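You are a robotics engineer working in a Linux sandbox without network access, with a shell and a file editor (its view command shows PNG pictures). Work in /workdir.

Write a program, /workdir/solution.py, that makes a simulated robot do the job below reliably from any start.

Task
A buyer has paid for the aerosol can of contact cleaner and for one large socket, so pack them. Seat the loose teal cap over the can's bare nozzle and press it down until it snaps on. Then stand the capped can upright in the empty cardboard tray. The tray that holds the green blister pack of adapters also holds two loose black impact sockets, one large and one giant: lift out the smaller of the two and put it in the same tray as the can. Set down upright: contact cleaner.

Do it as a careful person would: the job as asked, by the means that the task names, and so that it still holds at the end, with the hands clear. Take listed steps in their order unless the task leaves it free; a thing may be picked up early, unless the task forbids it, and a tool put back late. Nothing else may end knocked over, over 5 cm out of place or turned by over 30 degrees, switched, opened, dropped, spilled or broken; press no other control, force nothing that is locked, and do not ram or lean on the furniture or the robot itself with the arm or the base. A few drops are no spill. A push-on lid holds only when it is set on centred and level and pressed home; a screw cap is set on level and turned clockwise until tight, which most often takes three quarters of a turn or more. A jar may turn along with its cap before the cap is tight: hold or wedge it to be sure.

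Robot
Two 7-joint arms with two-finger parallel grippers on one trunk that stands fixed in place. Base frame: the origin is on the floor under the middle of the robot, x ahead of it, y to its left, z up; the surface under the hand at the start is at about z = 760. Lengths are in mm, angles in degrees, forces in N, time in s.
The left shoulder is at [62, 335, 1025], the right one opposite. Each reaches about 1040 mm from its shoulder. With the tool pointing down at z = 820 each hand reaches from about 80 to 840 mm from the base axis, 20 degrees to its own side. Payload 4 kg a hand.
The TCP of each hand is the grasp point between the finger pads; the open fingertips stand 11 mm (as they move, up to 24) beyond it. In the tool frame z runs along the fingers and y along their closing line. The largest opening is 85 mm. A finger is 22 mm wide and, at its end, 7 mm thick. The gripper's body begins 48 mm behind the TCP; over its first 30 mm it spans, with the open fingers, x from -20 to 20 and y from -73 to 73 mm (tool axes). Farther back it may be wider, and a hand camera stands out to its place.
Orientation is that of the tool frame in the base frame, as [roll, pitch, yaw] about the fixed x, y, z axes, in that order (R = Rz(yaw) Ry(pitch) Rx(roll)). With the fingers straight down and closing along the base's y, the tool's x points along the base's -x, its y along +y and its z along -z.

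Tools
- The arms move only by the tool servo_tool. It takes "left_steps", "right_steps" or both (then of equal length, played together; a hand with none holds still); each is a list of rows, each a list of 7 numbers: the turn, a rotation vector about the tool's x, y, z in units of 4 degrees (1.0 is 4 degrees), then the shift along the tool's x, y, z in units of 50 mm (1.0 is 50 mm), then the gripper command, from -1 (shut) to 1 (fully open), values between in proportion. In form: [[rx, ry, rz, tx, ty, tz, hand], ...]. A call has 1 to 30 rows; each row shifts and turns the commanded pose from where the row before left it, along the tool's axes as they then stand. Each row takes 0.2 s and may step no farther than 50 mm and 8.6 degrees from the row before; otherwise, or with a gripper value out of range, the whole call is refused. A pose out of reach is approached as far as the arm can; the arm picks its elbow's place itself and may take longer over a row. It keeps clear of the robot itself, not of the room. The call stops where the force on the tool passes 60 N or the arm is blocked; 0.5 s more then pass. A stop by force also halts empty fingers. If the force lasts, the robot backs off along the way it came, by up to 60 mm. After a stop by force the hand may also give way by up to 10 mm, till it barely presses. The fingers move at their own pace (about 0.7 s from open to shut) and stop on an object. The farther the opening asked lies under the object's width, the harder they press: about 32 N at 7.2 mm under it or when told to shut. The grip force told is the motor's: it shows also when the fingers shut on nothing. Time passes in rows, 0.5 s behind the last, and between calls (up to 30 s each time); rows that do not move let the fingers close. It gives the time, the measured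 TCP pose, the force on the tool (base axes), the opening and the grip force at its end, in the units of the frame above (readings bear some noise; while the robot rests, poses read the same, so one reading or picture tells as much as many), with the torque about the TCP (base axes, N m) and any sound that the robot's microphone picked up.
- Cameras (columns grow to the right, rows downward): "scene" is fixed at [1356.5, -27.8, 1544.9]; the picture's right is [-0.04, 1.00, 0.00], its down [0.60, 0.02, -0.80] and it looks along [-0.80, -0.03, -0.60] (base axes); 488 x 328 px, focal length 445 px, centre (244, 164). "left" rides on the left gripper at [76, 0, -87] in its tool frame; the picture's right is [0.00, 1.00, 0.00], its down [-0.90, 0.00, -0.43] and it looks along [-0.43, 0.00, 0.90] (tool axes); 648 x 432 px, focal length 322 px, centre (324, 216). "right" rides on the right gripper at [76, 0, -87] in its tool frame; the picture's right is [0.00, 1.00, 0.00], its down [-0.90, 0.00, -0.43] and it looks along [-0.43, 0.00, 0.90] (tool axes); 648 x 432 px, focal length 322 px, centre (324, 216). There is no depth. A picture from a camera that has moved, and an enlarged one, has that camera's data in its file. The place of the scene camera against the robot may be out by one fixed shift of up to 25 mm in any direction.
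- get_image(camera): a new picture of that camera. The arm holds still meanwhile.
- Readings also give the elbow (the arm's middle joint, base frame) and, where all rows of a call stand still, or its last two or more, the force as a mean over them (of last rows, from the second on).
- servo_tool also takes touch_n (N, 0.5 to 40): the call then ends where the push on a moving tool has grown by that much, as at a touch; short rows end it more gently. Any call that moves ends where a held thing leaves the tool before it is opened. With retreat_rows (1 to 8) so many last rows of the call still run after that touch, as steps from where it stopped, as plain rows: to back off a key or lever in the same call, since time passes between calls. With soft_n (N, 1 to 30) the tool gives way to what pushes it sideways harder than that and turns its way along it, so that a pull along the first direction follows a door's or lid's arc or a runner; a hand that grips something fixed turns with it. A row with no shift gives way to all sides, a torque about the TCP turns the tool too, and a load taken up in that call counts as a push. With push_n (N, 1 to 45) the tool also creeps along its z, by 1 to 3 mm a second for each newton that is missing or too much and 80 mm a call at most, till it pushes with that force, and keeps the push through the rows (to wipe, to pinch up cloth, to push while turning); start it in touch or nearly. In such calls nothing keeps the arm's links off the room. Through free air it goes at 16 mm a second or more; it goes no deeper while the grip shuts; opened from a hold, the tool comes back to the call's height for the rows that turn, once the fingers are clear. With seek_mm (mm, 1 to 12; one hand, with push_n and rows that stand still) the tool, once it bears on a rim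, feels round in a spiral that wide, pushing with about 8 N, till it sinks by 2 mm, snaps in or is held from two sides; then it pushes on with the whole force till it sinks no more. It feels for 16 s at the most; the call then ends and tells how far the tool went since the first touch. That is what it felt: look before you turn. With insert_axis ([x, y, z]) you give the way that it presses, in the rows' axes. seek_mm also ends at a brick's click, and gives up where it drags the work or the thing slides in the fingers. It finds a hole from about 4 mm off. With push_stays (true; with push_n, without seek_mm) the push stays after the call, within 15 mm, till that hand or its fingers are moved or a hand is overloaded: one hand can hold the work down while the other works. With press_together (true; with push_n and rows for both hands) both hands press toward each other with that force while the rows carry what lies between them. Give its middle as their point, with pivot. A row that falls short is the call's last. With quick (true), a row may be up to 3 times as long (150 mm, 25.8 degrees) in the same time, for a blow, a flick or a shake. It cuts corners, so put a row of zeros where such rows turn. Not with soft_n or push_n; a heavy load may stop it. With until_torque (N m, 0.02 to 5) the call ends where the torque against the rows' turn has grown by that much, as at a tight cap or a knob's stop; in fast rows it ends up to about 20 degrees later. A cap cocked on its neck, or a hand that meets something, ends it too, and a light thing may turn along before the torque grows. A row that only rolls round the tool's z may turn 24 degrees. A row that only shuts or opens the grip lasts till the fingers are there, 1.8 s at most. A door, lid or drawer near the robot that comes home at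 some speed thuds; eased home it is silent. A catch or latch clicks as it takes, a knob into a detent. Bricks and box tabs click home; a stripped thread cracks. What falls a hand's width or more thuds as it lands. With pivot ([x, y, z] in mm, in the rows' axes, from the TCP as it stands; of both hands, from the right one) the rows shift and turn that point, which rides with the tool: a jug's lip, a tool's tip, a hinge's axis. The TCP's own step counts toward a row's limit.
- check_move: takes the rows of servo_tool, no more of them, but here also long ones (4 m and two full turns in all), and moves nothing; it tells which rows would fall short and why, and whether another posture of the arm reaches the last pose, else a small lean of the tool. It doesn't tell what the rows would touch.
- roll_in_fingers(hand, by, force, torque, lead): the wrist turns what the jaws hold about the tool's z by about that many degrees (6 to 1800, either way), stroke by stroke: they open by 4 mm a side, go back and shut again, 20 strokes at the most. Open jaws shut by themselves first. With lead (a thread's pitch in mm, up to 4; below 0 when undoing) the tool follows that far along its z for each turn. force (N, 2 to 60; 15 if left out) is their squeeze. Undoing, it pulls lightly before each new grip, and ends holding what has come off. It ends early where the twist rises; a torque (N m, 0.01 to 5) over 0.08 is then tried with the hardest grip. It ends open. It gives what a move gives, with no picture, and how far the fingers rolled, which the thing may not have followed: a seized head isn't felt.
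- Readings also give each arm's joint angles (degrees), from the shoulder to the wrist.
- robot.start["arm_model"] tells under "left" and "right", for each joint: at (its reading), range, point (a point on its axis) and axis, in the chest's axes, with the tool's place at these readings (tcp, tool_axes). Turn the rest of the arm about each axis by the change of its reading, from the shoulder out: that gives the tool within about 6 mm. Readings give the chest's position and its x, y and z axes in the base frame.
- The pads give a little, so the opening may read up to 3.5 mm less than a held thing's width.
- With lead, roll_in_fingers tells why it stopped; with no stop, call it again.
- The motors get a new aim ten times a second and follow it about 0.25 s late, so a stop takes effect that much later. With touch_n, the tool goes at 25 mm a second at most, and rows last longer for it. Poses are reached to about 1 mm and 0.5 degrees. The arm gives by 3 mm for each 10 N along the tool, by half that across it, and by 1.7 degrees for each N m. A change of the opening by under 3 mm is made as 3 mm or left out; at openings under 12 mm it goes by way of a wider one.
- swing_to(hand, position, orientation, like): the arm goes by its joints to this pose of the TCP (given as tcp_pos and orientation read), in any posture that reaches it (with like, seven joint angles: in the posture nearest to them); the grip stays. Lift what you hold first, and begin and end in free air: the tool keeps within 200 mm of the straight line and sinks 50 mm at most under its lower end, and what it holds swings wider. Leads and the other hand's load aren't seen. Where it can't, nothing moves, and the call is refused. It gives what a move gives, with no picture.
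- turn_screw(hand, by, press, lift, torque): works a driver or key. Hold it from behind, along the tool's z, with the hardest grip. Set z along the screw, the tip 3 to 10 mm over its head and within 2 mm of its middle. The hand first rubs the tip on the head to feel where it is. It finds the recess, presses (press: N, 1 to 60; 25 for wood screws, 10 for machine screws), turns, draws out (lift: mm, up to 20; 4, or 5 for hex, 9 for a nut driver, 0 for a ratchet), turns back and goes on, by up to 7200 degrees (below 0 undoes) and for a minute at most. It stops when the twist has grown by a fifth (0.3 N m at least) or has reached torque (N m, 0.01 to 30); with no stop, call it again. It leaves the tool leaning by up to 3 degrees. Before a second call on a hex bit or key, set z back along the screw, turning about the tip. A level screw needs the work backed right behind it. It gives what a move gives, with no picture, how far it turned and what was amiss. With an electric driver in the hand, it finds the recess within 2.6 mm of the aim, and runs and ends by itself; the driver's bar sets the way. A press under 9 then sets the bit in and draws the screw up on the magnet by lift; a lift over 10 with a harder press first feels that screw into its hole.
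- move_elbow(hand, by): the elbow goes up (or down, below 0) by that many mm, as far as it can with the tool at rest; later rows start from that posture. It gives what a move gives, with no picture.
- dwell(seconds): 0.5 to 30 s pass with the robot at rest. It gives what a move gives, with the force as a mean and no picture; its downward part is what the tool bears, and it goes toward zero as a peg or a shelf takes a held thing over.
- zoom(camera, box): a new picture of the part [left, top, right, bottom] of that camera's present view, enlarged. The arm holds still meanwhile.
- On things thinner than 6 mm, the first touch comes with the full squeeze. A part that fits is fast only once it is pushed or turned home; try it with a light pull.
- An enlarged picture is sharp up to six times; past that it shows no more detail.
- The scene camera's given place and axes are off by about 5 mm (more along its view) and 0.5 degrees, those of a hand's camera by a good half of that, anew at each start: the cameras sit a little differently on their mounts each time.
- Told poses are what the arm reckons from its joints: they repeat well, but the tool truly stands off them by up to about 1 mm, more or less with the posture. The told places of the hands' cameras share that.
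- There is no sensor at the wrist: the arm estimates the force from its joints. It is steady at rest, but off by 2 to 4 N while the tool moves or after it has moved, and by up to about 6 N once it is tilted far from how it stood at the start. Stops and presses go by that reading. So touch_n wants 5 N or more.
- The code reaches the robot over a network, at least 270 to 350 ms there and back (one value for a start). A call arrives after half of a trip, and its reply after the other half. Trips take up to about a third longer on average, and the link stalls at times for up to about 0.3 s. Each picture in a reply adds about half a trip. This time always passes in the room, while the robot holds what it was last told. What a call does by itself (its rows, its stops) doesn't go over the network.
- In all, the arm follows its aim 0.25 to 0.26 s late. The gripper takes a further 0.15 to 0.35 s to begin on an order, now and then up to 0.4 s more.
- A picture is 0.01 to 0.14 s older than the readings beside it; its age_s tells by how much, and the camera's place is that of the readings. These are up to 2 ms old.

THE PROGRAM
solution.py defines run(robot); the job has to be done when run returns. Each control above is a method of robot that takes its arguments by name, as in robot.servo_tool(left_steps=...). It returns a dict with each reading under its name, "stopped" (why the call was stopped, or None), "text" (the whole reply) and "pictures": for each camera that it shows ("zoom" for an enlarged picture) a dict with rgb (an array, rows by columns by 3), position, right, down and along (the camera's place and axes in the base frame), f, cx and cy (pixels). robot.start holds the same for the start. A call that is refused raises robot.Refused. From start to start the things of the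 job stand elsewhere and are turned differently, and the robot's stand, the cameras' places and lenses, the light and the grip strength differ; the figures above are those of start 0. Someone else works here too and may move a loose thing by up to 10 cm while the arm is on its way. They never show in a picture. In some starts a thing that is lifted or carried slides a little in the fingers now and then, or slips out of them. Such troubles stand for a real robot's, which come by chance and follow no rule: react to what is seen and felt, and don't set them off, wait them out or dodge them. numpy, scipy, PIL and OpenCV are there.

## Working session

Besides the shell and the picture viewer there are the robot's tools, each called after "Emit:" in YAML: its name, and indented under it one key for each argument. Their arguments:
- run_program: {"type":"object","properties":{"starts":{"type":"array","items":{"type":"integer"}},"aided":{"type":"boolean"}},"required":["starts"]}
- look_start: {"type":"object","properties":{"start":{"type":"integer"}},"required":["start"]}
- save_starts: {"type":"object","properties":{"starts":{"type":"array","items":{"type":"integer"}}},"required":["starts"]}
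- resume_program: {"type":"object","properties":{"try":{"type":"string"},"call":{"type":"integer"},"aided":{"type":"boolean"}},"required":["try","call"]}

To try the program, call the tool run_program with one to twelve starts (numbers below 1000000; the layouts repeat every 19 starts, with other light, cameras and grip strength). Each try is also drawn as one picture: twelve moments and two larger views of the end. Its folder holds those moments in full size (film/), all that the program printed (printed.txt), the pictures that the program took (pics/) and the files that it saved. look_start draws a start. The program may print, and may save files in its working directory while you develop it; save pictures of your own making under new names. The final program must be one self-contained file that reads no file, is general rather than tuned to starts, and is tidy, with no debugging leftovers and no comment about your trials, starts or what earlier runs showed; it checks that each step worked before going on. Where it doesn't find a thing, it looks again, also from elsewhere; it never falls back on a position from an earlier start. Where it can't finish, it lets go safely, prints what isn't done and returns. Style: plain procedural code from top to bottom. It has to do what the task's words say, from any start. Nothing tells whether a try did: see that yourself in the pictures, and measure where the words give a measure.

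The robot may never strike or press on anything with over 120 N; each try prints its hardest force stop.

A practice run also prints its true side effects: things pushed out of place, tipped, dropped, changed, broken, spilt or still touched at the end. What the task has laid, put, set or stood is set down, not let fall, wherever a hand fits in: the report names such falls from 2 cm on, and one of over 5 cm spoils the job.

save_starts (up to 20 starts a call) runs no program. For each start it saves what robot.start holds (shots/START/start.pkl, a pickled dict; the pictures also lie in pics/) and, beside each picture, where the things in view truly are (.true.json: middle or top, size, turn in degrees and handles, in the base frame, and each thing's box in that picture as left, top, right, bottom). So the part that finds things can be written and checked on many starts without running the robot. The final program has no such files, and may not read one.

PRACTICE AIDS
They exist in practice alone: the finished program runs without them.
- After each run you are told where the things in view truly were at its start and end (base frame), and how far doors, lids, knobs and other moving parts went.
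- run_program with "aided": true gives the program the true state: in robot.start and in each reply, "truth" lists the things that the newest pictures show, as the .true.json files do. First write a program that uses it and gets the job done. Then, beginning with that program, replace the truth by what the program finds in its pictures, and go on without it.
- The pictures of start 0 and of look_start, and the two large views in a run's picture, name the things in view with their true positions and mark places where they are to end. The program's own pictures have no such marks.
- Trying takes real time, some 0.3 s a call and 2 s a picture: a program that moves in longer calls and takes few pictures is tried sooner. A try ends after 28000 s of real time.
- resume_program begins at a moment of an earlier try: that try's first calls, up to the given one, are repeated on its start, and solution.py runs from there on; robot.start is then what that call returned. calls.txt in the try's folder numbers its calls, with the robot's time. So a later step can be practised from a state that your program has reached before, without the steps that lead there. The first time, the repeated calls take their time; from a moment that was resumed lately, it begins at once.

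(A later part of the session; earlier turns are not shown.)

View /tmp/a.png

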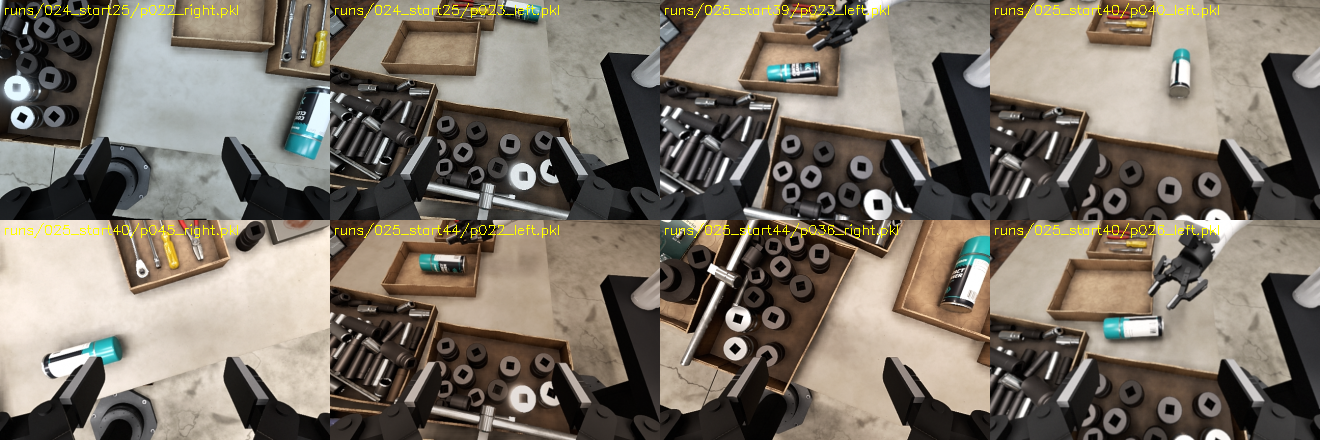

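```bash
cd /workdir && ls && cat build.sh && wc -l src/*.py && cat src/a_head.py src/b_geom.py
```

```text
build.sh
dev
pics
runs
shots
solution.py
src
src_v1
start0
#!/bin/bash
cd /workdir
cat src/a_head.py src/b_geom.py src/c_see.py src/d_arm.py src/e_job.py > solution.py
[ "$1" = dev ] && cat src/z_dev.py $2 >> solution.py
python -m py_compile solution.py && wc -l solution.py; rm -rf __pycache__
   48 src/a_head.py
  103 src/b_geom.py
  334 src/c_see.py
  384 src/d_arm.py
  363 src/e_job.py
   52 src/z_dev.py
 1284 total
"""Cap the contact cleaner, stand it in the empty tray and add the large socket.

Lengths are in mm, angles in degrees, places in the base frame. A hand's attitude is a yaw (the
side its camera is on) and a tilt (how far the fingers lean that way from straight down). The
pose of a thing is [x, y, z, yaw, pitch] of its middle; a pitch of 90 lays its top towards yaw,
one of 180 is upside down. The capped can goes by the pose of its cap.
"""
import cv2
import numpy as np
from scipy import ndimage, optimize
from scipy.spatial.transform import Rotation

TABLE = 760.0
TRAY_FLOOR = TABLE + 4
TRAY_RIM = TABLE + 54
TRAY_HALF = np.array([163.0, 124.0])
CLUTTER_TOP = TABLE + 100
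TRAVEL_HEIGHT = TABLE + 225
SWING_HEIGHT = TABLE + 300
LOOKOUT_HEIGHT = TABLE + 340

CAN_RADIUS = 33.0
CAN_HEIGHT = 162.0
VALVE_HEIGHT = 150.0
SEAT_HEIGHT = 130.0
CAP_HEIGHT = 46.0
SOCKET_HEIGHT = 56.0

SHOULDER = {"left": np.array([62.0, 335.0, 1025.0]), "right": np.array([62.0, -335.0, 1025.0])}
WRIST_BEHIND_TCP = 310.0
WRIST_REACH = 728.0
OPEN = 85.0
LOOK_TILT = 25.0
SIDE_TILT = 70.0
TIP_TILT = 55.0
TRIES = 26

state = {}


class Missed(Exception):
    """A step went wrong in a way that a fresh look and another try may mend."""


class Stuck(Exception):
    """The job can't be finished."""


# ---------------------------------------------------------------- geometry

def wrap(angle):
    return (angle + 180) % 360 - 180


def unit(yaw):
    return np.array([np.cos(np.radians(yaw)), np.sin(np.radians(yaw)), 0.0])


def heading(hand, place):
    return np.degrees(np.arctan2(place[1] - SHOULDER[hand][1], place[0] - SHOULDER[hand][0]))


def apart(a, b):
    return np.hypot(a[..., 0] - b[..., 0], a[..., 1] - b[..., 1])


def at_height(place, z):
    return np.array([place[0], place[1], z])


def turn(yaw, pitch=0.0):
    return Rotation.from_euler("ZY", [yaw, pitch], degrees=True).as_matrix()


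def tool_axes(yaw, tilt):
    return turn(yaw, -tilt) @ np.diag([1.0, -1.0, -1.0])


def placed(shape, pose):
    return shape @ turn(pose[3], pose[4]).T + pose[:3]


def circles(*rings, count=48):
    """Points on level circles, each given as (radius, z)."""
    a = np.linspace(0, 2 * np.pi, count, endpoint=False)
    return np.vstack([np.c_[r * np.cos(a), r * np.sin(a), np.full(count, z)] for r, z in rings])


def lattice(xs, ys, zs):
    return np.stack(np.meshgrid(xs, ys, zs, indexing="ij"), -1).reshape(-1, 3).astype(float)


def disc_around(centre, reach, step, z):
    offsets = np.arange(-reach, reach + step / 2, step)
    spots = lattice(centre[0] + offsets, centre[1] + offsets, [z])
    return spots[apart(spots, centre) <= reach]


CAP_SHAPE = circles((33, -23), (33, 18), (31.8, 21.5), (28, 23))
SQUEEZED_CAP_SHAPE = CAP_SHAPE * [0.97, 0.97, 1]
CAP_AND_BAND_SHAPE = np.vstack([CAP_SHAPE, circles((33, -42))])
SOCKET_SHAPE = circles((29, -28), (30, -27), (30, -2), (29, 27), (28, 28))
DRIVE_HOLE_SHAPE = lattice([-13.1, 13.1], [-13.1, 13.1], [SOCKET_HEIGHT / 2])
TRAY_SHAPE = lattice([-TRAY_HALF[0], TRAY_HALF[0]], [-TRAY_HALF[1], TRAY_HALF[1]], [-27, 27])
GRIPPER_SHAPE = np.vstack([lattice([-11, 11], [-54, 54], [17, -20]),
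                           lattice([-20, 20], [-73, -40, 40, 73], [-30, -55, -85]),
                           lattice([-55, 65, 101], [-20, 0, 20], [-80, -118]),
                           circles((45, -100), (45, -140), (45, -180), count=12)])

# For each thing: the layer and shape that show it, the openings that go round it and grip it, how far its
# middle and its foot lie under its pose, and the turn between the ways to grip it when it lies on its side.
CAP = {"name": "cap", "layer": "teal", "shape": CAP_SHAPE, "outline": CAP_SHAPE,
       "width": 66, "open": OPEN, "grip": 58, "middle": 0, "foot": CAP_HEIGHT / 2, "period": 180}
CAN = {"name": "can", "layer": "teal", "shape": CAP_SHAPE, "outline": circles((33, -153), (33, 23)),
       "width": 66, "open": OPEN, "grip": 52, "middle": 70, "foot": SEAT_HEIGHT + CAP_HEIGHT / 2, "period": 180}
SOCKET = {"name": "socket", "layer": "black", "shape": SOCKET_SHAPE, "outline": SOCKET_SHAPE,
          "width": 60, "open": 74, "grip": 48, "middle": 0, "foot": SOCKET_HEIGHT / 2, "period": 90}


def wrist_reach(hand, position, yaw, tilt):
    """How far the wrist is from the shoulder with the tool at this pose."""
    return np.linalg.norm(position - WRIST_BEHIND_TCP * tool_axes(yaw, tilt)[:, 2] - SHOULDER[hand], axis=-1)


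def within_reach(hand, position, yaw, tilt):
    """That position, drawn towards the shoulder as far as the arm's length asks."""
    while wrist_reach(hand, position, yaw, tilt) > WRIST_REACH:
        position = position - 5 * unit(heading(hand, position))
    return position


def least_tilt(hand, place, aside=0.0):
    """The least tilt at which the hand, turned that far aside, reaches down to a place from above."""
    yaw = heading(hand, place) + aside
    for tilt in range(0, 45, 5):
        if wrist_reach(hand, at_height(place, TRAVEL_HEIGHT), yaw, tilt) < WRIST_REACH:
            break
    return tilt


def room_beside_can(can, position, yaw, tilt):
    """The least distance between the standing can and the gripper at this pose."""
    body = GRIPPER_SHAPE @ tool_axes(yaw, tilt).T + position
    return np.maximum(apart(body, can) - CAN_RADIUS, body[:, 2] - TRAY_FLOOR - SEAT_HEIGHT - CAP_HEIGHT).min()


def outside_tray(tray, place):
    """How far a place lies outside the tray's rim; below zero inside it."""
    return (np.abs(turn(tray[3]).T @ (place[:3] - tray[:3]))[:2] - TRAY_HALF).max()
```

```bash
cd /workdir && cat src/c_see.py
```

```text
# ---------------------------------------------------------------- pictures

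def project(pic, points):
    d = np.asarray(points, float) - pic["position"]
    depth = np.maximum(d @ pic["along"], 1.0)
    return np.stack([pic["cx"] - 0.5 + pic["f"] * (d @ pic["right"]) / depth,
                     pic["cy"] - 0.5 + pic["f"] * (d @ pic["down"]) / depth], -1)


def on_plane(pic, pixel, z):
    ray = (pic["along"] + (pixel[0] + 0.5 - pic["cx"]) / pic["f"] * pic["right"]
           + (pixel[1] + 0.5 - pic["cy"]) / pic["f"] * pic["down"])
    return pic["position"] + ray * (z - pic["position"][2]) / min(ray[2], -0.05)


def pixels_per_mm(pic, point):
    return pic["f"] / max((point[:3] - pic["position"]) @ pic["along"], 30.0)


def sample(image, pixels):
    return ndimage.map_coordinates(image, [pixels[..., 1], pixels[..., 0]], order=1, cval=np.nan)


def seen(pic, layer, points, unseen=0.0):
    """A layer's values at these points of the room."""
    return np.nan_to_num(sample(pic[layer], project(pic, points)), nan=unseen)


def silhouette(pic, points):
    mask = np.zeros(pic["rgb"].shape[:2], np.uint8)
    hull = cv2.convexHull(np.clip(project(pic, points), -5000, 5000).round().astype(np.int32))
    return cv2.fillConvexPoly(mask, hull, 1) > 0


def colour_cast(light, warm, green):
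    """The camera's tint, from the grey bench that fills much of the picture."""
    grey = (light > np.median(light)) & (np.abs(warm) < 2.6)
    level = np.percentile(warm[grey], 25)
    for _ in range(6):
        bench = grey & (np.abs(warm - level) < 0.35)
        level = np.median(warm[bench])
    return level, np.median(green[bench])


def ramp(values, low, high):
    return np.clip((values - low) / (high - low), 0, 1)


def add_layers(pic, hand, position, axes, gap):
    """Adds a layer for each material; what the hand's own fingers hide is NaN."""
    root = np.sqrt(cv2.GaussianBlur(pic["rgb"].astype(np.float32), (0, 0), 0.8))
    light, warm, green = root.mean(2), root[..., 0] - root[..., 2], root[..., 1] - root[..., 0]
    if hand not in state["cast"]:
        state["cast"][hand] = colour_cast(light, warm, green)
    warm, green = warm - state["cast"][hand][0], green - state["cast"][hand][1]
    light = light / np.percentile(light, 90)
    teal = ramp(green, 0.9, 2.1)
    for edge in cv2.findContours((teal > 0.5).astype(np.uint8), cv2.RETR_EXTERNAL, cv2.CHAIN_APPROX_SIMPLE)[0]:
        inside = cv2.drawContours(np.zeros(teal.shape, np.uint8), [edge], 0, 1, cv2.FILLED)
        teal = np.maximum(teal, cv2.erode(inside, np.ones((3, 3), np.uint8)))
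    card = ramp(warm, 0.4, 1.1) * ramp(warm, 5, 4) * ramp(green, -0.1, -0.45) * ramp(green, -3.2, -2.4)
    grey = ramp(light, 0.6, 0.8) * ramp(np.abs(warm), 1.1, 0.7) * (1 - teal)
    layers = {"light": light, "dark": -2 * np.log(light + 0.05), "teal": teal, "card": card,
              "brown": ramp(warm, 0.2, 0.6), "shade": -light ** 2,
              "black": ramp(light, 0.8, 0.6) * ramp(warm, 0.9, 0.4),
              "bench": cv2.morphologyEx(grey, cv2.MORPH_OPEN, cv2.getStructuringElement(cv2.MORPH_ELLIPSE, (19, 19)))}
    hidden = np.zeros(light.shape, bool)
    for side in (-1, 1):
        finger = [(x, side * y, z) for x in (-13, 13)
                  for y, z in ((gap / 2 + 2, 19), (gap / 2 + 12, 19), (78, -35), (gap / 2, -45))]
        hidden |= silhouette(pic, np.array(finger) @ axes.T + position)
    pic.update({name: np.where(hidden, np.nan, layer) for name, layer in layers.items()})
    return pic


def fit_outline(pic, layer, shape, pose, free, reaches):
    """Moves a convex shape until its outline lies where the layer falls off.

    free lists the entries of the pose that may change, reaches how far each round searches.
    Returns the pose and the share of the whole outline that the picture confirms.
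    """
    pose = np.array(pose, float)
    for reach in reaches:
        scale = pixels_per_mm(pic, pose)
        pixels = project(pic, placed(shape, pose))
        hull = cv2.convexHull(pixels.astype(np.float32), returnPoints=False)[:, 0]
        hull = np.append(hull, hull[0])
        run = np.append(0, np.cumsum(np.linalg.norm(np.diff(pixels[hull], axis=0), axis=1)))
        stations = np.linspace(0, run[-1], 120, endpoint=False)
        body = np.stack([np.interp(stations, run, shape[hull, k]) for k in range(3)], -1)
        pixels = project(pic, placed(body, pose))
        along = np.roll(pixels, -1, 0) - np.roll(pixels, 1, 0)
        outward = np.c_[along[:, 1], -along[:, 0]] / np.linalg.norm(along, axis=1)[:, None]
        span = reach * scale + 2
        offsets = np.arange(-span - 1.5, span + 1.5, 0.5)
        profile = sample(pic[layer], pixels[:, None] + offsets[:, None] * outward[:, None])
        fall = np.nan_to_num(profile[:, :-6] - profile[:, 6:])
        offsets = offsets[3:-3]
        best = np.argmax(fall * (1 - 0.3 * np.abs(offsets) / span), axis=1)
        found = fall.max(1) > 0.12
        if found.sum() < 15:
            return pose, 0.0
        edges = (pixels + offsets[best, None] * outward)[found]

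        def misfit(values):
            pose[free] = values
            return ((project(pic, placed(body[found], pose)) - edges) * outward[found]).sum(1)

        solved = optimize.least_squares(misfit, pose[free], loss="cauchy", f_scale=span / 4)
        errors = misfit(solved.x)
    return pose, np.sum(np.abs(errors) < span / 2) / len(stations)


def filled(pic, layer, shape, pose):
    """How much of the shape's silhouette shows that layer."""
    values = pic[layer][silhouette(pic, placed(shape, pose))]
    return np.nan_to_num(values).sum() / max(np.isfinite(values).sum(), 1)


def blobs(pic, layer, least):
    """The middles and areas of the layer's patches, the largest first."""
    mask = (np.nan_to_num(pic[layer]) > 0.4).astype(np.uint8)
    _, _, stats, middles = cv2.connectedComponentsWithStats(mask)
    areas = stats[1:, cv2.CC_STAT_AREA]
    return [(middles[1 + k], areas[k]) for k in np.argsort(-areas) if areas[k] >= least]


def room_on(pic, layer, points, own=None):
    """How far these points lie inside (above zero) or outside the layer, as seen from above.

    own is the outline of a thing that stands there and doesn't count as in the way.
    """
    clear = np.nan_to_num(pic[layer]) > 0.5
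    if own is not None:
        clear |= silhouette(pic, own)
    clear = cv2.medianBlur(clear.astype(np.uint8), 5)
    depth = cv2.distanceTransform(clear, cv2.DIST_L2, 5) - cv2.distanceTransform(1 - clear, cv2.DIST_L2, 5)
    scale = pixels_per_mm(pic, points.reshape(-1, 3).mean(0))
    return np.nan_to_num(sample(depth, project(pic, points))) / scale


# ---------------------------------------------------------------- finding the things

def find_cap(pic, floor):
    """The level cap whose rim is at that height, or None."""
    z = floor + CAP_HEIGHT / 2
    best, best_support = None, 0.55
    for middle, area in blobs(pic, "teal", 200)[:6]:
        guess = np.r_[on_plane(pic, middle, z), 0, 0]
        if not 0.6 < area / max(silhouette(pic, placed(CAP_SHAPE, guess)).sum(), 1) < 2.2:
            continue
        pose, _ = fit_outline(pic, "teal", CAP_SHAPE, guess, [0, 1], (30, 15))
        pose, support = fit_outline(pic, "teal", CAP_SHAPE, pose, [0, 1, 2], (6, 3))
        right_size = abs(pose[2] - z) < 0.1 * (pic["position"][2] - z)
        if right_size and support > best_support and filled(pic, "teal", CAP_SHAPE, pose) > 0.8:
            best, best_support = np.r_[on_plane(pic, project(pic, pose[:3]), z), 0, 0], support
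    return best


def find_close_cap(pic, shape, expected):
    """The cap in or just before the fingers, at its expected pose or slid down from there, or None."""
    teal, visible = np.nan_to_num(pic["teal"]) > 0.5, np.isfinite(pic["teal"])

    def overlap(pose):
        mask = silhouette(pic, placed(shape, pose)) & visible
        return (mask & teal).sum() / max((mask | teal).sum(), 1)

    guesses = [np.r_[expected[:3] - back * unit(expected[3]) - [0, 0, down], expected[3], pitch]
               for back in (0, 12) for down in range(0, 90, 5) for pitch in (0, 15)]
    guess = max(guesses, key=overlap)
    pose, support = fit_outline(pic, "teal", shape, guess, [0, 1, 2, 4], (10, 6, 3, 2))
    if support > 0.3 and overlap(pose) > 0.6 and abs(pose[4]) < 40:
        return pose
    return guess if overlap(guess) > 0.8 else None


def find_bare_can(pic):
    """The foot of the standing can, from the teal band under its steel shoulder, or None."""
    front, around = np.linspace(-60, 60, 9), [0, 90, 180, 270]
    best, best_score = None, 0.5
    for middle, _ in blobs(pic, "teal", 15)[:12]:
        spots = disc_around(on_plane(pic, middle, TABLE + 118), 51, 3, TABLE)
        toward = np.arctan2(pic["position"][1] - spots[:, 1], pic["position"][0] - spots[:, 0])

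        def arc(layer, radius, height, angles):
            a = toward[:, None] + np.radians(angles)
            ring = np.stack([radius * np.cos(a), radius * np.sin(a), np.full(a.shape, height)], -1)
            return seen(pic, layer, spots[:, None] + ring, 0.5).mean(1)

        score = (arc("teal", 33, 122, front) - arc("teal", 31, 135, front) - arc("teal", 33, 80, front)
                 - arc("teal", 44, 120, [-90, 90]) - arc("teal", 12, VALVE_HEIGHT, around)
                 + 0.5 * arc("light", 4, CAN_HEIGHT, around) - 0.5 * arc("light", 33, 6, front))
        if score.max() > best_score:
            best, best_score = spots[score.argmax()], score.max()
    return best


def find_valve(pic, near):
    """The foot of the can, from the bright ring round its nozzle seen from above, or None."""
    for reach, step in ((50, 1.0), (1.5, 0.25)):
        spots = disc_around(near, reach, step, TABLE + VALVE_HEIGHT)
        groove, ring, dome = (seen(pic, "light", spots[:, None] + circles((r, 0), count=24))
                              for r in (12.4, 14.8, 18.5))
        score = np.median(np.minimum(ring - groove, ring - dome), axis=1) + (ring - groove).mean(1) / 4
        near = spots[score.argmax()]
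    return at_height(near, TABLE) if score.max() > 0.12 else None


def find_tray(pic, near, reach, yaws, least_bare, least_support=0.5):
    """The cardboard tray within reach of a place that shows this share of bare card, or None."""
    floor = lattice(np.linspace(-150, 150, 11), np.linspace(-112, 112, 11), [0])
    border = np.vstack([lattice([-195, 195], np.linspace(-100, 100, 5), [0]),
                        lattice(np.linspace(-140, 140, 7), [-150, 150], [0])])
    spots = disc_around(np.asarray(near), reach, 12, (TABLE + TRAY_RIM) / 2)
    best, best_support = None, least_support
    for yaw in yaws:
        score = (seen(pic, "card", spots[:, None] + floor @ turn(yaw).T, 0.3).mean(1)
                 - 0.3 * seen(pic, "card", spots[:, None] + border @ turn(yaw).T, 0.5).mean(1))
        guess = np.r_[spots[score.argmax()], yaw, 0]
        pose, support = fit_outline(pic, "card", TRAY_SHAPE, guess, [0, 1, 3], (45, 25, 15, 8, 6))
        if support > best_support and filled(pic, "card", TRAY_SHAPE, pose) > least_bare:
            best, best_support = pose, support
    return best


def find_pack(pic):
    """The middle of the green blister pack, or None."""
    for middle, area in blobs(pic, "teal", 500)[:1]:
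        place = on_plane(pic, middle, TABLE + 80)
        if area / pixels_per_mm(pic, place) ** 2 > 7000:
            return place
    return None


def light_ground(pic, ground, rings):
    """For each ring of points, the share that shows this ground, clean and light."""
    return (seen(pic, ground, rings) * ramp(seen(pic, "light", rings), 0.55, 0.75)).mean(1)


def find_socket(pic, near, reach, ground):
    """The large socket standing on that ground, "card" or "bench", near a place, or None.

    It is told by its square hole. The giant one has no ground so close to its hole, and the
    sockets of the next tray stand on dark, oily card.
    """
    floor = TABLE if ground == "bench" else TRAY_FLOOR
    spots = disc_around(near, reach, 2, floor + SOCKET_HEIGHT)
    spots = spots[seen(pic, "light", spots, 1) < 0.95]
    close, wide = (spots[:, None] + circles((radius, 0), count=24) for radius in (33, 42))
    spots = spots[(seen(pic, ground, close).mean(1) > 0.25) & (light_ground(pic, ground, wide) > 0.2)]
    best, best_score = None, 0.6
    for yaw in range(0, 90, 15) if len(spots) else ():
        sides = [turn(yaw + side).T for side in (0, 90, 180, 270)]
        inside, outside = (spots[:, None] + np.vstack([lattice([x], [-7, 0, 7], [0]) @ side for side in sides])
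                           for x in (10.3, 16.5))
        score = np.sort(seen(pic, "dark", inside) - seen(pic, "dark", outside, 9), axis=1)[:, :5].mean(1)
        if score.max() > best_score:
            best, best_score = np.r_[at_height(spots[score.argmax()], floor + SOCKET_HEIGHT / 2), yaw, 0], score.max()
    if best is None:
        return None
    pose, _ = fit_outline(pic, "dark", DRIVE_HOLE_SHAPE, best, [0, 1, 3], (3,))
    pose, support = fit_outline(pic, "dark", DRIVE_HOLE_SHAPE, pose, [0, 1, 3], (2,))
    return pose if support > 0.8 else None


def best_fit(pic, layer, shape, guesses):
    """The pose that the outline confirms best after starting from each guess, and that support."""
    fits = [fit_outline(pic, layer, shape, guess, [0, 1, 3] if guess[4] else [0, 1], (16, 8, 4, 2, 1))
            for guess in guesses]
    return max(fits, key=lambda fit: fit[1])


def resting_poses(place, floor, kind):
    """A round thing at that place: on its end, and on its side in every direction."""
    return ([np.r_[at_height(place, floor + kind["foot"]), 0, 0]]
            + [np.r_[at_height(place, floor + kind["width"] / 2), yaw, 90] for yaw in range(0, 180, 30)])


def find_fallen_cap(pic):
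    """The cap on the bench, whichever way up, or None. Upside down it shows its dark inner wall."""
    for middle, area in blobs(pic, "teal", 200)[:4]:
        place = on_plane(pic, middle, TABLE + 30)
        if 2000 < area / pixels_per_mm(pic, place) ** 2 < 7500:
            pose, support = best_fit(pic, "teal", CAP_SHAPE, resting_poses(place, TABLE, CAP))
            if support > 0.55 and filled(pic, "teal", CAP_SHAPE, pose) > 0.8:
                wall, inner = (np.median(seen(pic, "light", pose[:3] + circles((r, CAP["foot"])))) for r in (27.5, 15))
                return np.r_[pose[:4], 180] if wall < 0.8 * inner and not pose[4] else pose
    return None


def find_fallen_can(pic):
    """The capped can on its side, or None. A teal band follows the cap and a black one marks the foot."""
    across = CAN_RADIUS * np.array([[0, -0.6, 0.8], [0, 0, 1], [0, 0.6, 0.8]])
    cap, band, foot, beyond = (np.vstack([across + [x, 0, 0] for x in xs])
                               for xs in ([-18, 0, 18], [-37], [-145, -139], [34, -168]))
    flanks = lattice([-142], [-44, 44], [10])

    def best_pose(spots, yaws):
        def share(layer, points):
            return np.array([seen(pic, layer, spots[:, None] + points @ turn(yaw).T).mean(1) for yaw in yaws])

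        score = (share("teal", cap) + share("teal", band) / 2 - share("teal", beyond)
                 + share("black", foot) - share("black", beyond) - share("black", flanks) / 2)
        ways, places = np.nonzero(score > score.max() - 0.02)
        return np.r_[spots[places].mean(0), yaws[ways[len(ways) // 2]], 90], score.max()

    for middle, _ in blobs(pic, "teal", 200)[:3]:
        spots = disc_around(on_plane(pic, middle, TABLE + CAN_RADIUS), 28, 4, TABLE + CAN_RADIUS)
        pose, _ = best_pose(spots, np.arange(0, 360, 4))
        pose, support = fit_outline(pic, "teal", CAP_SHAPE, pose, [0, 1], (10, 6, 3))
        pose, score = best_pose(pose[None, :3], pose[3] + np.arange(-12, 13))
        if score > 1.6 and support > 0.5 and filled(pic, "teal", CAP_SHAPE, pose) > 0.85:
            return pose
    return None


def find_fallen_socket(pic, near, reach, ground):
    """A lone black thing of the large socket's size on that ground, lying or upside down, or None."""
    floor = TABLE if ground == "bench" else TRAY_FLOOR
    spots = disc_around(near, reach, 6, floor + 30)
    body, around = spots[:, None] + circles((8, 0), (22, 0), count=8), spots[:, None] + circles((52, 0), count=16)
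    score = seen(pic, "black", body).mean(1) - seen(pic, "black", around, 0.5).mean(1)
    score[light_ground(pic, ground, around) < 0.3] = 0
    for _ in range(3):
        place = spots[score.argmax()]
        if score.max() < 0.45:
            break
        pose, support = best_fit(pic, "shade", SOCKET_SHAPE, resting_poses(place, floor, SOCKET))
        if support > 0.55 and filled(pic, "black", SOCKET_SHAPE, pose) > 0.7:
            return pose if pose[4] else np.r_[pose[:4], 180]
        score[apart(spots, place) < 45] = 0
    return None
```

```bash
cd /workdir && cat src/d_arm.py
```

```text
# ---------------------------------------------------------------- moving the arms

def call(control, **arguments):
    reply = state["reading"] = control(**arguments)
    state["snapped"] |= "snap" in str(reply.get("heard"))
    return reply


def tcp(hand):
    return np.array(state["reading"][hand + "_tcp_pos"], float)


def axes_of(hand):
    return Rotation.from_euler("xyz", state["reading"][hand + "_orientation"], degrees=True).as_matrix()


def gap_of(hand):
    return state["reading"][hand + "_finger_gap"]


def attitude(hand):
    """The hand's yaw, within half a turn of the way the arm points, and its tilt."""
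    axes, ahead = axes_of(hand), heading(hand, tcp(hand))
    yaw = ahead + wrap(np.degrees(np.arctan2(axes[0, 1], -axes[1, 1])) - ahead)
    return yaw, np.degrees(np.arctan2(axes[:, 2] @ unit(yaw), -axes[2, 2]))


def take(hand):
    """A new picture from the hand's camera, with its layers."""
    pic = dict(state["robot"].get_image(camera=hand)["pictures"][hand])
    for key in ("position", "right", "down", "along"):
        pic[key] = np.asarray(pic[key], float)
    pic["position"] = pic["position"] + state["mount"][hand] @ [pic["right"], pic["down"]]
    return add_layers(pic, hand, tcp(hand), axes_of(hand), gap_of(hand))


def play(hand, rows, **options):
    """Runs the rows; tells whether they ended at a touch."""
    rows = [[float(v) for v in row] + [state["grip"][hand] / (OPEN / 2) - 1] for row in rows]
    for first in range(0, len(rows), 30):
        stopped = call(state["robot"].servo_tool, **{hand + "_steps": rows[first:first + 30]}, **options)["stopped"]
        if stopped and "left the tool" in stopped:
            state["home"][hand] = None
            raise Missed("the held thing slipped out")
        if stopped and "touch_n" not in options:
            raise Missed("the %s arm was stopped" % hand)
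        if stopped:
            return True
    return False


def rows_to(hand, target, yaw, tilt, step):
    """Rows along a straight line on which yaw and tilt change evenly."""
    (yaw0, tilt0), axes, way = attitude(hand), axes_of(hand), target - tcp(hand)
    count = int(np.ceil(max(np.linalg.norm(way) / step, np.hypot(yaw - yaw0, tilt - tilt0) / 7.5, 1)))
    rows = []
    for share in np.arange(1, count + 1) / count:
        ahead = tool_axes(yaw0 + share * (yaw - yaw0), tilt0 + share * (tilt - tilt0))
        twist = np.degrees(Rotation.from_matrix(axes.T @ ahead).as_rotvec())
        rows.append([*(twist / 4), *(axes.T @ way / count / 50)])
        axes = ahead
    return rows


def move(hand, target, yaw=None, tilt=None, step=40):
    """Goes straight to a pose; without yaw and tilt the hand keeps its attitude."""
    if yaw is None:
        yaw, tilt = attitude(hand)
    for _ in range(3):
        play(hand, rows_to(hand, target, yaw, tilt, step))
        if np.linalg.norm(tcp(hand) - target) < 2:
            return
    if np.linalg.norm(tcp(hand) - target) > 8:
        raise Missed("the %s hand can't reach its aim" % hand)


def rise(hand, height=TRAVEL_HEIGHT):
    if tcp(hand)[2] < height - 5:
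        move(hand, within_reach(hand, at_height(tcp(hand), height), *attitude(hand)))


def swing(hand, position, yaw, tilt):
    """Goes high up and then by the joints to a high pose, with the elbow over the arm."""
    rise(hand, SWING_HEIGHT)
    wrist = position - WRIST_BEHIND_TCP * tool_axes(yaw, tilt)[:, 2]
    ahead, aside = (1 if hand == "right" else -1) * np.array([heading(hand, wrist), wrap(yaw - heading(hand, wrist))])
    bend = [aside, -70, 0] if tilt == SIDE_TILT else [0, 60, aside]
    orientation = Rotation.from_matrix(tool_axes(yaw, tilt)).as_euler("xyz", degrees=True)
    for higher in (0, 0, 20, 40):
        try:
            reply = call(state["robot"].swing_to, hand=hand, position=[float(v) for v in position + [0, 0, higher]],
                         orientation=[float(v) for v in orientation],
                         like=[float(v) for v in (ahead, 20, 0, 100, *bend)])
        except state["robot"].Refused:
            continue
        if reply["stopped"]:
            raise Stuck("the %s arm was stopped" % hand)
        return
    raise Missed("the %s arm finds no way" % hand)


def travel(hand, target, yaw, tilt):
    """Goes up clear of everything on the bench and then over to a high pose."""
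    joints = state["reading"][hand + "_joint angles"]
    if joints[5] < 0 or abs(joints[2]) > 70:
        upright = heading(hand, target), LOOK_TILT
        swing(hand, within_reach(hand, at_height(target, LOOKOUT_HEIGHT), *upright), *upright)
    rise(hand)
    move(hand, target, yaw, tilt)


def feel_to(hand, target, force, step=3):
    """Moves the hand until it touches with that force; tells whether it did."""
    return play(hand, rows_to(hand, target, *attitude(hand), step), touch_n=force)


def feel_down(hand, lowest, force, step=3):
    return feel_to(hand, at_height(tcp(hand), lowest), force, step)


def grip(hand, opening):
    if state["grip"][hand] != opening:
        state["grip"][hand] = opening
        play(hand, [[0] * 6])


def close_on(hand, kind):
    """Grips a thing, checks its width and notes where it came from."""
    grip(hand, kind["grip"])
    state["handled"].add(kind["name"])
    if not max(kind["grip"] + 1, kind["width"] - 8) < gap_of(hand) < kind["width"] + 4:
        raise Missed("the fingers didn't get hold of the " + kind["name"])
    state["home"][hand] = (tcp(hand), *attitude(hand))


def check_held(hand):
    if gap_of(hand) < state["grip"][hand] + 1:
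        state["home"][hand] = None
        raise Missed("the held thing slipped out")


def set_down(hand, z, slack):
    """Lowers a held thing until it stands, with the TCP at z or up to slack higher, and lets go."""
    move(hand, at_height(tcp(hand), min(tcp(hand)[2], z + slack + 6)), step=20)
    for _ in range(4):
        before = tcp(hand)[2]
        if not feel_down(hand, z - 14, 6):
            raise Missed("nothing bears the held thing there")
        if tcp(hand)[2] < z + 4 or before - tcp(hand)[2] < 3:
            break
    check_held(hand)
    grip(hand, OPEN)
    state["home"][hand] = None


def carry(hand, aim, yaw, lift, can=None):
    """Lifts a held thing, high over the can if that is in the way, and sets it down with the TCP at aim."""
    start, (yaw0, tilt) = tcp(hand), attitude(hand)
    height = aim[2] + lift
    for share in np.linspace(0.2, 0.9, 8) if can is not None else ():
        place = at_height(start + share * (aim - start), aim[2] + lift)
        if min(room_beside_can(can, place, yaw0 + share * (yaw - yaw0), tilt), apart(place, can) - 66) < 5:
            height = aim[2] + 200
    move(hand, at_height(start, height), step=25)
    check_held(hand)
    move(hand, at_height(aim, height), yaw, tilt)
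    check_held(hand)
    set_down(hand, aim[2], min(lift, 25))


def withdraw(hand):
    """Takes the open hand away along its fingers and then up."""
    if tcp(hand)[2] < TRAVEL_HEIGHT - 5:
        play(hand, rows_to(hand, tcp(hand) - 70 * axes_of(hand)[:, 2], *attitude(hand), 10))
        rise(hand)


def let_go(hand):
    """Puts back whatever the hand still holds and takes the hand clear.

    Should the way back fail, the next call sets the thing down where it is.
    """
    if state["home"][hand] is not None:
        place, yaw, tilt = state["home"][hand]
        if yaw is not None and apart(tcp(hand), place) > 10:
            state["home"][hand] = (place, None, None)
            rise(hand)
            move(hand, at_height(place, TRAVEL_HEIGHT), yaw, tilt)
        set_down(hand, place[2], 70)
    grip(hand, OPEN if gap_of(hand) < 70 else state["grip"][hand])
    withdraw(hand)


# ---------------------------------------------------------------- looking and picking

WATCH_POSE = (np.array([600.0, 110.0, 1120.0]), -85.0, 55.0)
PARK_POSE = (np.array([450.0, -500.0, 1050.0]), -20.0, 10.0)
LOOKOUTS = {"right": [(500, -280), (700, -300), (560, -130), (520, -480)],
            "left": [(560, 300), (680, 300), (500, 450), (560, 150)]}


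def look_from(hand, lookout):
    place = at_height(lookout, LOOKOUT_HEIGHT)
    travel(hand, place, heading(hand, place), LOOK_TILT)
    return take(hand)


def search(hand, find):
    """Looks for a thing from one lookout after another; for the right hand the left one helps."""
    for lookout in LOOKOUTS[hand]:
        for camera in ("right", "left") if hand == "right" else ("left",):
            found = find(look_from(hand, lookout) if camera == hand else take(camera))
            if found is not None and sum(apart(found, place) < 30 for place in state["false sightings"]) < 2:
                return found
    return None


def must_find(hand, name, find):
    found = search(hand, find)
    if found is None:
        state["vain searches"] += 1
        raise (Missed if state["vain searches"] < 3 else Stuck)("%s isn't to be seen" % name)
    return found


def overhead(hand, find, place, aside=0.0):
    """The thing's pose and picture from straight above it, with the hand turned that far aside."""
    for _ in range(4):
        yaw = heading(hand, place) + aside
        position = at_height(place, max(TRAVEL_HEIGHT, place[2] + 130)) - 32 * unit(yaw)
        travel(hand, within_reach(hand, position, yaw, LOOK_TILT), yaw, LOOK_TILT)
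        pic = take(hand)
        found = find(pic, place)
        if found is None:
            break
        if apart(found, place) < 20:
            return found, pic
        place = found
    state["false sightings"].append(place)
    raise Missed("the thing isn't where it was seen")


def sight(hand, find, place):
    """Like overhead; the first time, two turned looks also tell how the camera sits on its mount."""
    if hand in state["mount known"]:
        return overhead(hand, find, place)
    state["mount"][hand] = np.zeros(2)
    first, one = overhead(hand, find, place, 50)
    second, other = overhead(hand, find, first, -50)
    lever = np.c_[one["right"] - other["right"], one["down"] - other["down"]]
    shift = np.linalg.solve(lever[:2], (second - first)[:2])
    if np.linalg.norm(shift) < 15:
        place = first[:3] + shift @ [one["right"], one["down"]]
        state["mount"][hand] = shift
        found, pic = overhead(hand, find, at_height(place, first[2]))
        if apart(found, place) < 2.5:
            state["mount known"].add(hand)
            return found, pic
    raise Missed("the thing moved while it was being measured")


def blocked_yaws(thing):
    """The yaws at which the fingers couldn't get down beside the thing where it is now."""
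    return [yaw for place, yaw in state["blocked"] if apart(place, thing) < 15]


def roomiest_yaw(hand, kind, pic, thing, position, tilt, can):
    """The yaw at which the open fingers find the most room beside a thing."""
    fingers = lattice([-11, 11], np.array([-1, 1]) * (kind["open"] / 2 + 11), [0])
    knuckles = lattice([-14, 14], np.array([-1, 1]) * (kind["open"] / 2 + 34), [-40])
    body = np.vstack([fingers, fingers - [0, 0, 30], knuckles, knuckles * [1, 0.8, 1]])
    ahead = heading(hand, position)
    aside = wrap(thing[3] - ahead + np.arange(0, 360, kind["period"] if thing[4] == 90 else 5))
    yaws = ahead + aside[np.abs(aside) <= 115]
    bodies = np.array([body @ tool_axes(yaw, tilt).T + position for yaw in yaws])
    own = placed(kind["outline"] * [1.25, 1.25, 1.1], thing)
    room = np.maximum(*(room_on(pic, ground, bodies, own).min(1) for ground in ("bench", "brown")))
    score = np.minimum(room, 15) - 0.02 * np.abs(yaws - ahead)
    for k, yaw in enumerate(yaws):
        if can is not None:
            score[k] = min(score[k], room_beside_can(can, position, yaw, tilt) - 10)
        if state["tray"] is not None and outside_tray(state["tray"], position) < 0:
            score[k] = min(score[k], -max(outside_tray(state["tray"], point) for point in bodies[k, :8]))
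        if wrist_reach(hand, at_height(position, TRAVEL_HEIGHT), yaw, tilt) > WRIST_REACH:
            score[k] -= 200
        score[k] -= sum(30 for tried in blocked_yaws(thing) if abs(wrap(2 * (yaw - tried))) < 50)
    return yaws[score.argmax()]


def still_there(pic, kind, find, thing):
    if thing[4]:
        return kind is CAN or filled(pic, kind["layer"], kind["shape"], thing) > 0.7
    found = find(pic, thing)
    return found is not None and apart(found, thing) < 6


def pick_from_above(hand, kind, find, thing, pic, tilt, can=None):
    """Lowers the fingers round a thing, after a last look that it is still there, and grips it."""
    position = thing[:3] - kind["middle"] * unit(thing[3]) + [0, 0, 15 if kind is SOCKET and not thing[4] else 7]
    yaw = roomiest_yaw(hand, kind, pic, thing, position, tilt, can)
    grip(hand, kind["open"])
    travel(hand, at_height(position, TRAVEL_HEIGHT), yaw, tilt)
    move(hand, position + [0, 0, 70])
    if not still_there(take(hand), kind, find, thing):
        raise Missed("the %s isn't where it was seen" % kind["name"])
    if feel_down(hand, position[2], 9, step=5) and tcp(hand)[2] > position[2] + 6:
        state["blocked"].append((thing, yaw))
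        if kind is not SOCKET or tcp(hand)[2] > thing[2] + 24:
            raise Missed("the fingers came down on something")
    close_on(hand, kind)


# ---------------------------------------------------------------- righting what has fallen over

def room_to_tip(pic, spots, yaw, edge, own, can):
    """The right hand's room for tipping a thing at each spot towards yaw, over an edge that far ahead."""
    room = np.full(len(spots), np.inf)
    for offset, tilt in (([0, 0, 30], TIP_TILT), ((edge + 30) * unit(yaw) + [0, 0, edge], TIP_TILT - 90)):
        footprint = at_height(offset, 0) + circles((35, 0), count=8)
        body = np.vstack([GRIPPER_SHAPE @ tool_axes(yaw, tilt).T + offset, footprint])
        low = body[body[:, 2] < 70] * [1, 1, 0]
        room = np.minimum(room, room_on(pic, "bench", spots[:, None] + low, own).min(1))
        if can is not None:
            room = np.minimum(room, apart(spots[:, None] + body, can).min(1) - CAN_RADIUS - 10)
        high = spots + at_height(offset - 70 * tool_axes(yaw, tilt)[:, 2], TRAVEL_HEIGHT - TABLE)
        aside = np.abs(wrap(yaw - heading("right", spots.T)))
        room[(wrist_reach("right", high, yaw, tilt) > WRIST_REACH) | (np.abs(aside - 85) > 32)] = -np.inf
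    return room


def tip_over(kind, thing, yaw, edge):
    """Grips a thing and rolls it a quarter turn towards yaw, over an edge that far ahead."""
    yaw = wrap(yaw)
    ready = thing[:3] - 70 * tool_axes(yaw, TIP_TILT)[:, 2]
    travel("right", at_height(ready, TRAVEL_HEIGHT), yaw, TIP_TILT)
    move("right", ready)
    if feel_to("right", thing[:3], 9, step=5) and np.linalg.norm(tcp("right") - thing[:3]) > 8:
        raise Missed("the fingers came down on something")
    close_on("right", kind)
    state["home"]["right"] = None
    pivot = axes_of("right").T @ (at_height(thing[:3] + edge * unit(yaw), TABLE) - tcp("right"))
    play("right", [[0, -7.5 / 4, 0, 0, 0, 0]] * 12, pivot=[float(v) for v in pivot])
    set_down("right", TABLE + edge, 0)


def right_up(kind, find, thing, can=None):
    """One step towards standing a fallen thing up: a quarter turn, or a move to where there is room for it.

    Which end of a lying cap or socket is its top is known only if it was upside down before.
    """
    bench = look_from("right", (state["nearest x"] - 70, np.clip(thing[1], -480, -330)))
    thing, pic = overhead("right", find, thing)
    if not thing[4]:
        return
    laid, state["laid"] = state["laid"], None
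    ends_known = kind is CAN or (thing[4] == 90 and laid is not None and apart(laid, thing) < 60)
    if ends_known and kind is not CAN:
        thing[3] = laid[3] + wrap(2 * (thing[3] - laid[3])) / 2
    edge = kind["foot"] if thing[4] == 90 else kind["width"] / 2
    own = placed(kind["outline"] * [1.4, 1.4, 1.1], thing)
    yaws = thing[3] + 180 + np.arange(0, 360, 360 if ends_known else 180 if thing[4] == 90 else 10)
    rooms = [room_to_tip(bench, at_height(thing, TABLE)[None], yaw, edge, own, can)[0] for yaw in yaws]
    if max(rooms) > 8:
        yaw = yaws[np.argmax(rooms)]
        tip_over(kind, thing, yaw, edge)
        state["laid"] = np.r_[thing[:3] + 2 * edge * unit(yaw), yaw + 180] if thing[4] == 180 else None
        return
    spots = lattice(state["nearest x"] + np.arange(-10, 160, 10), np.arange(-660, -100, 10), [TABLE])
    yaws = np.array([-105, -90, -75, 60, 75, 90])
    twists = wrap(yaws + 180 - thing[3]) if ends_known else wrap(2 * (yaws - thing[3])) / 2
    rooms = np.array([room_to_tip(bench, spots, yaw, edge, own, can) for yaw in yaws])
    merit = np.minimum(rooms, 45) - 0.02 * apart(spots, thing) - 0.05 * np.abs(twists)[:, None]
    way, place = np.unravel_index(merit.argmax(), merit.shape)
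    if rooms[way, place] < 10:
        raise Missed("there is no room to stand the %s up" % kind["name"])
    pick_from_above("right", kind, find, thing, pic, least_tilt("right", thing, 45), can)
    aim = at_height(spots[place] + kind["middle"] * unit(yaws[way]), tcp("right")[2])
    aside = wrap(attitude("right")[0] + twists[way] - heading("right", aim))
    free = room_on(bench, "bench", np.linspace(at_height(tcp("right"), TABLE), at_height(aim, TABLE), 12), own)
    carry("right", aim, heading("right", aim) + (aside if ends_known else wrap(2 * aside) / 2),
          20 if free.min() > 40 + kind["middle"] else 72, can)
    state["laid"] = np.r_[aim, yaws[way] + 180] if ends_known else None
```

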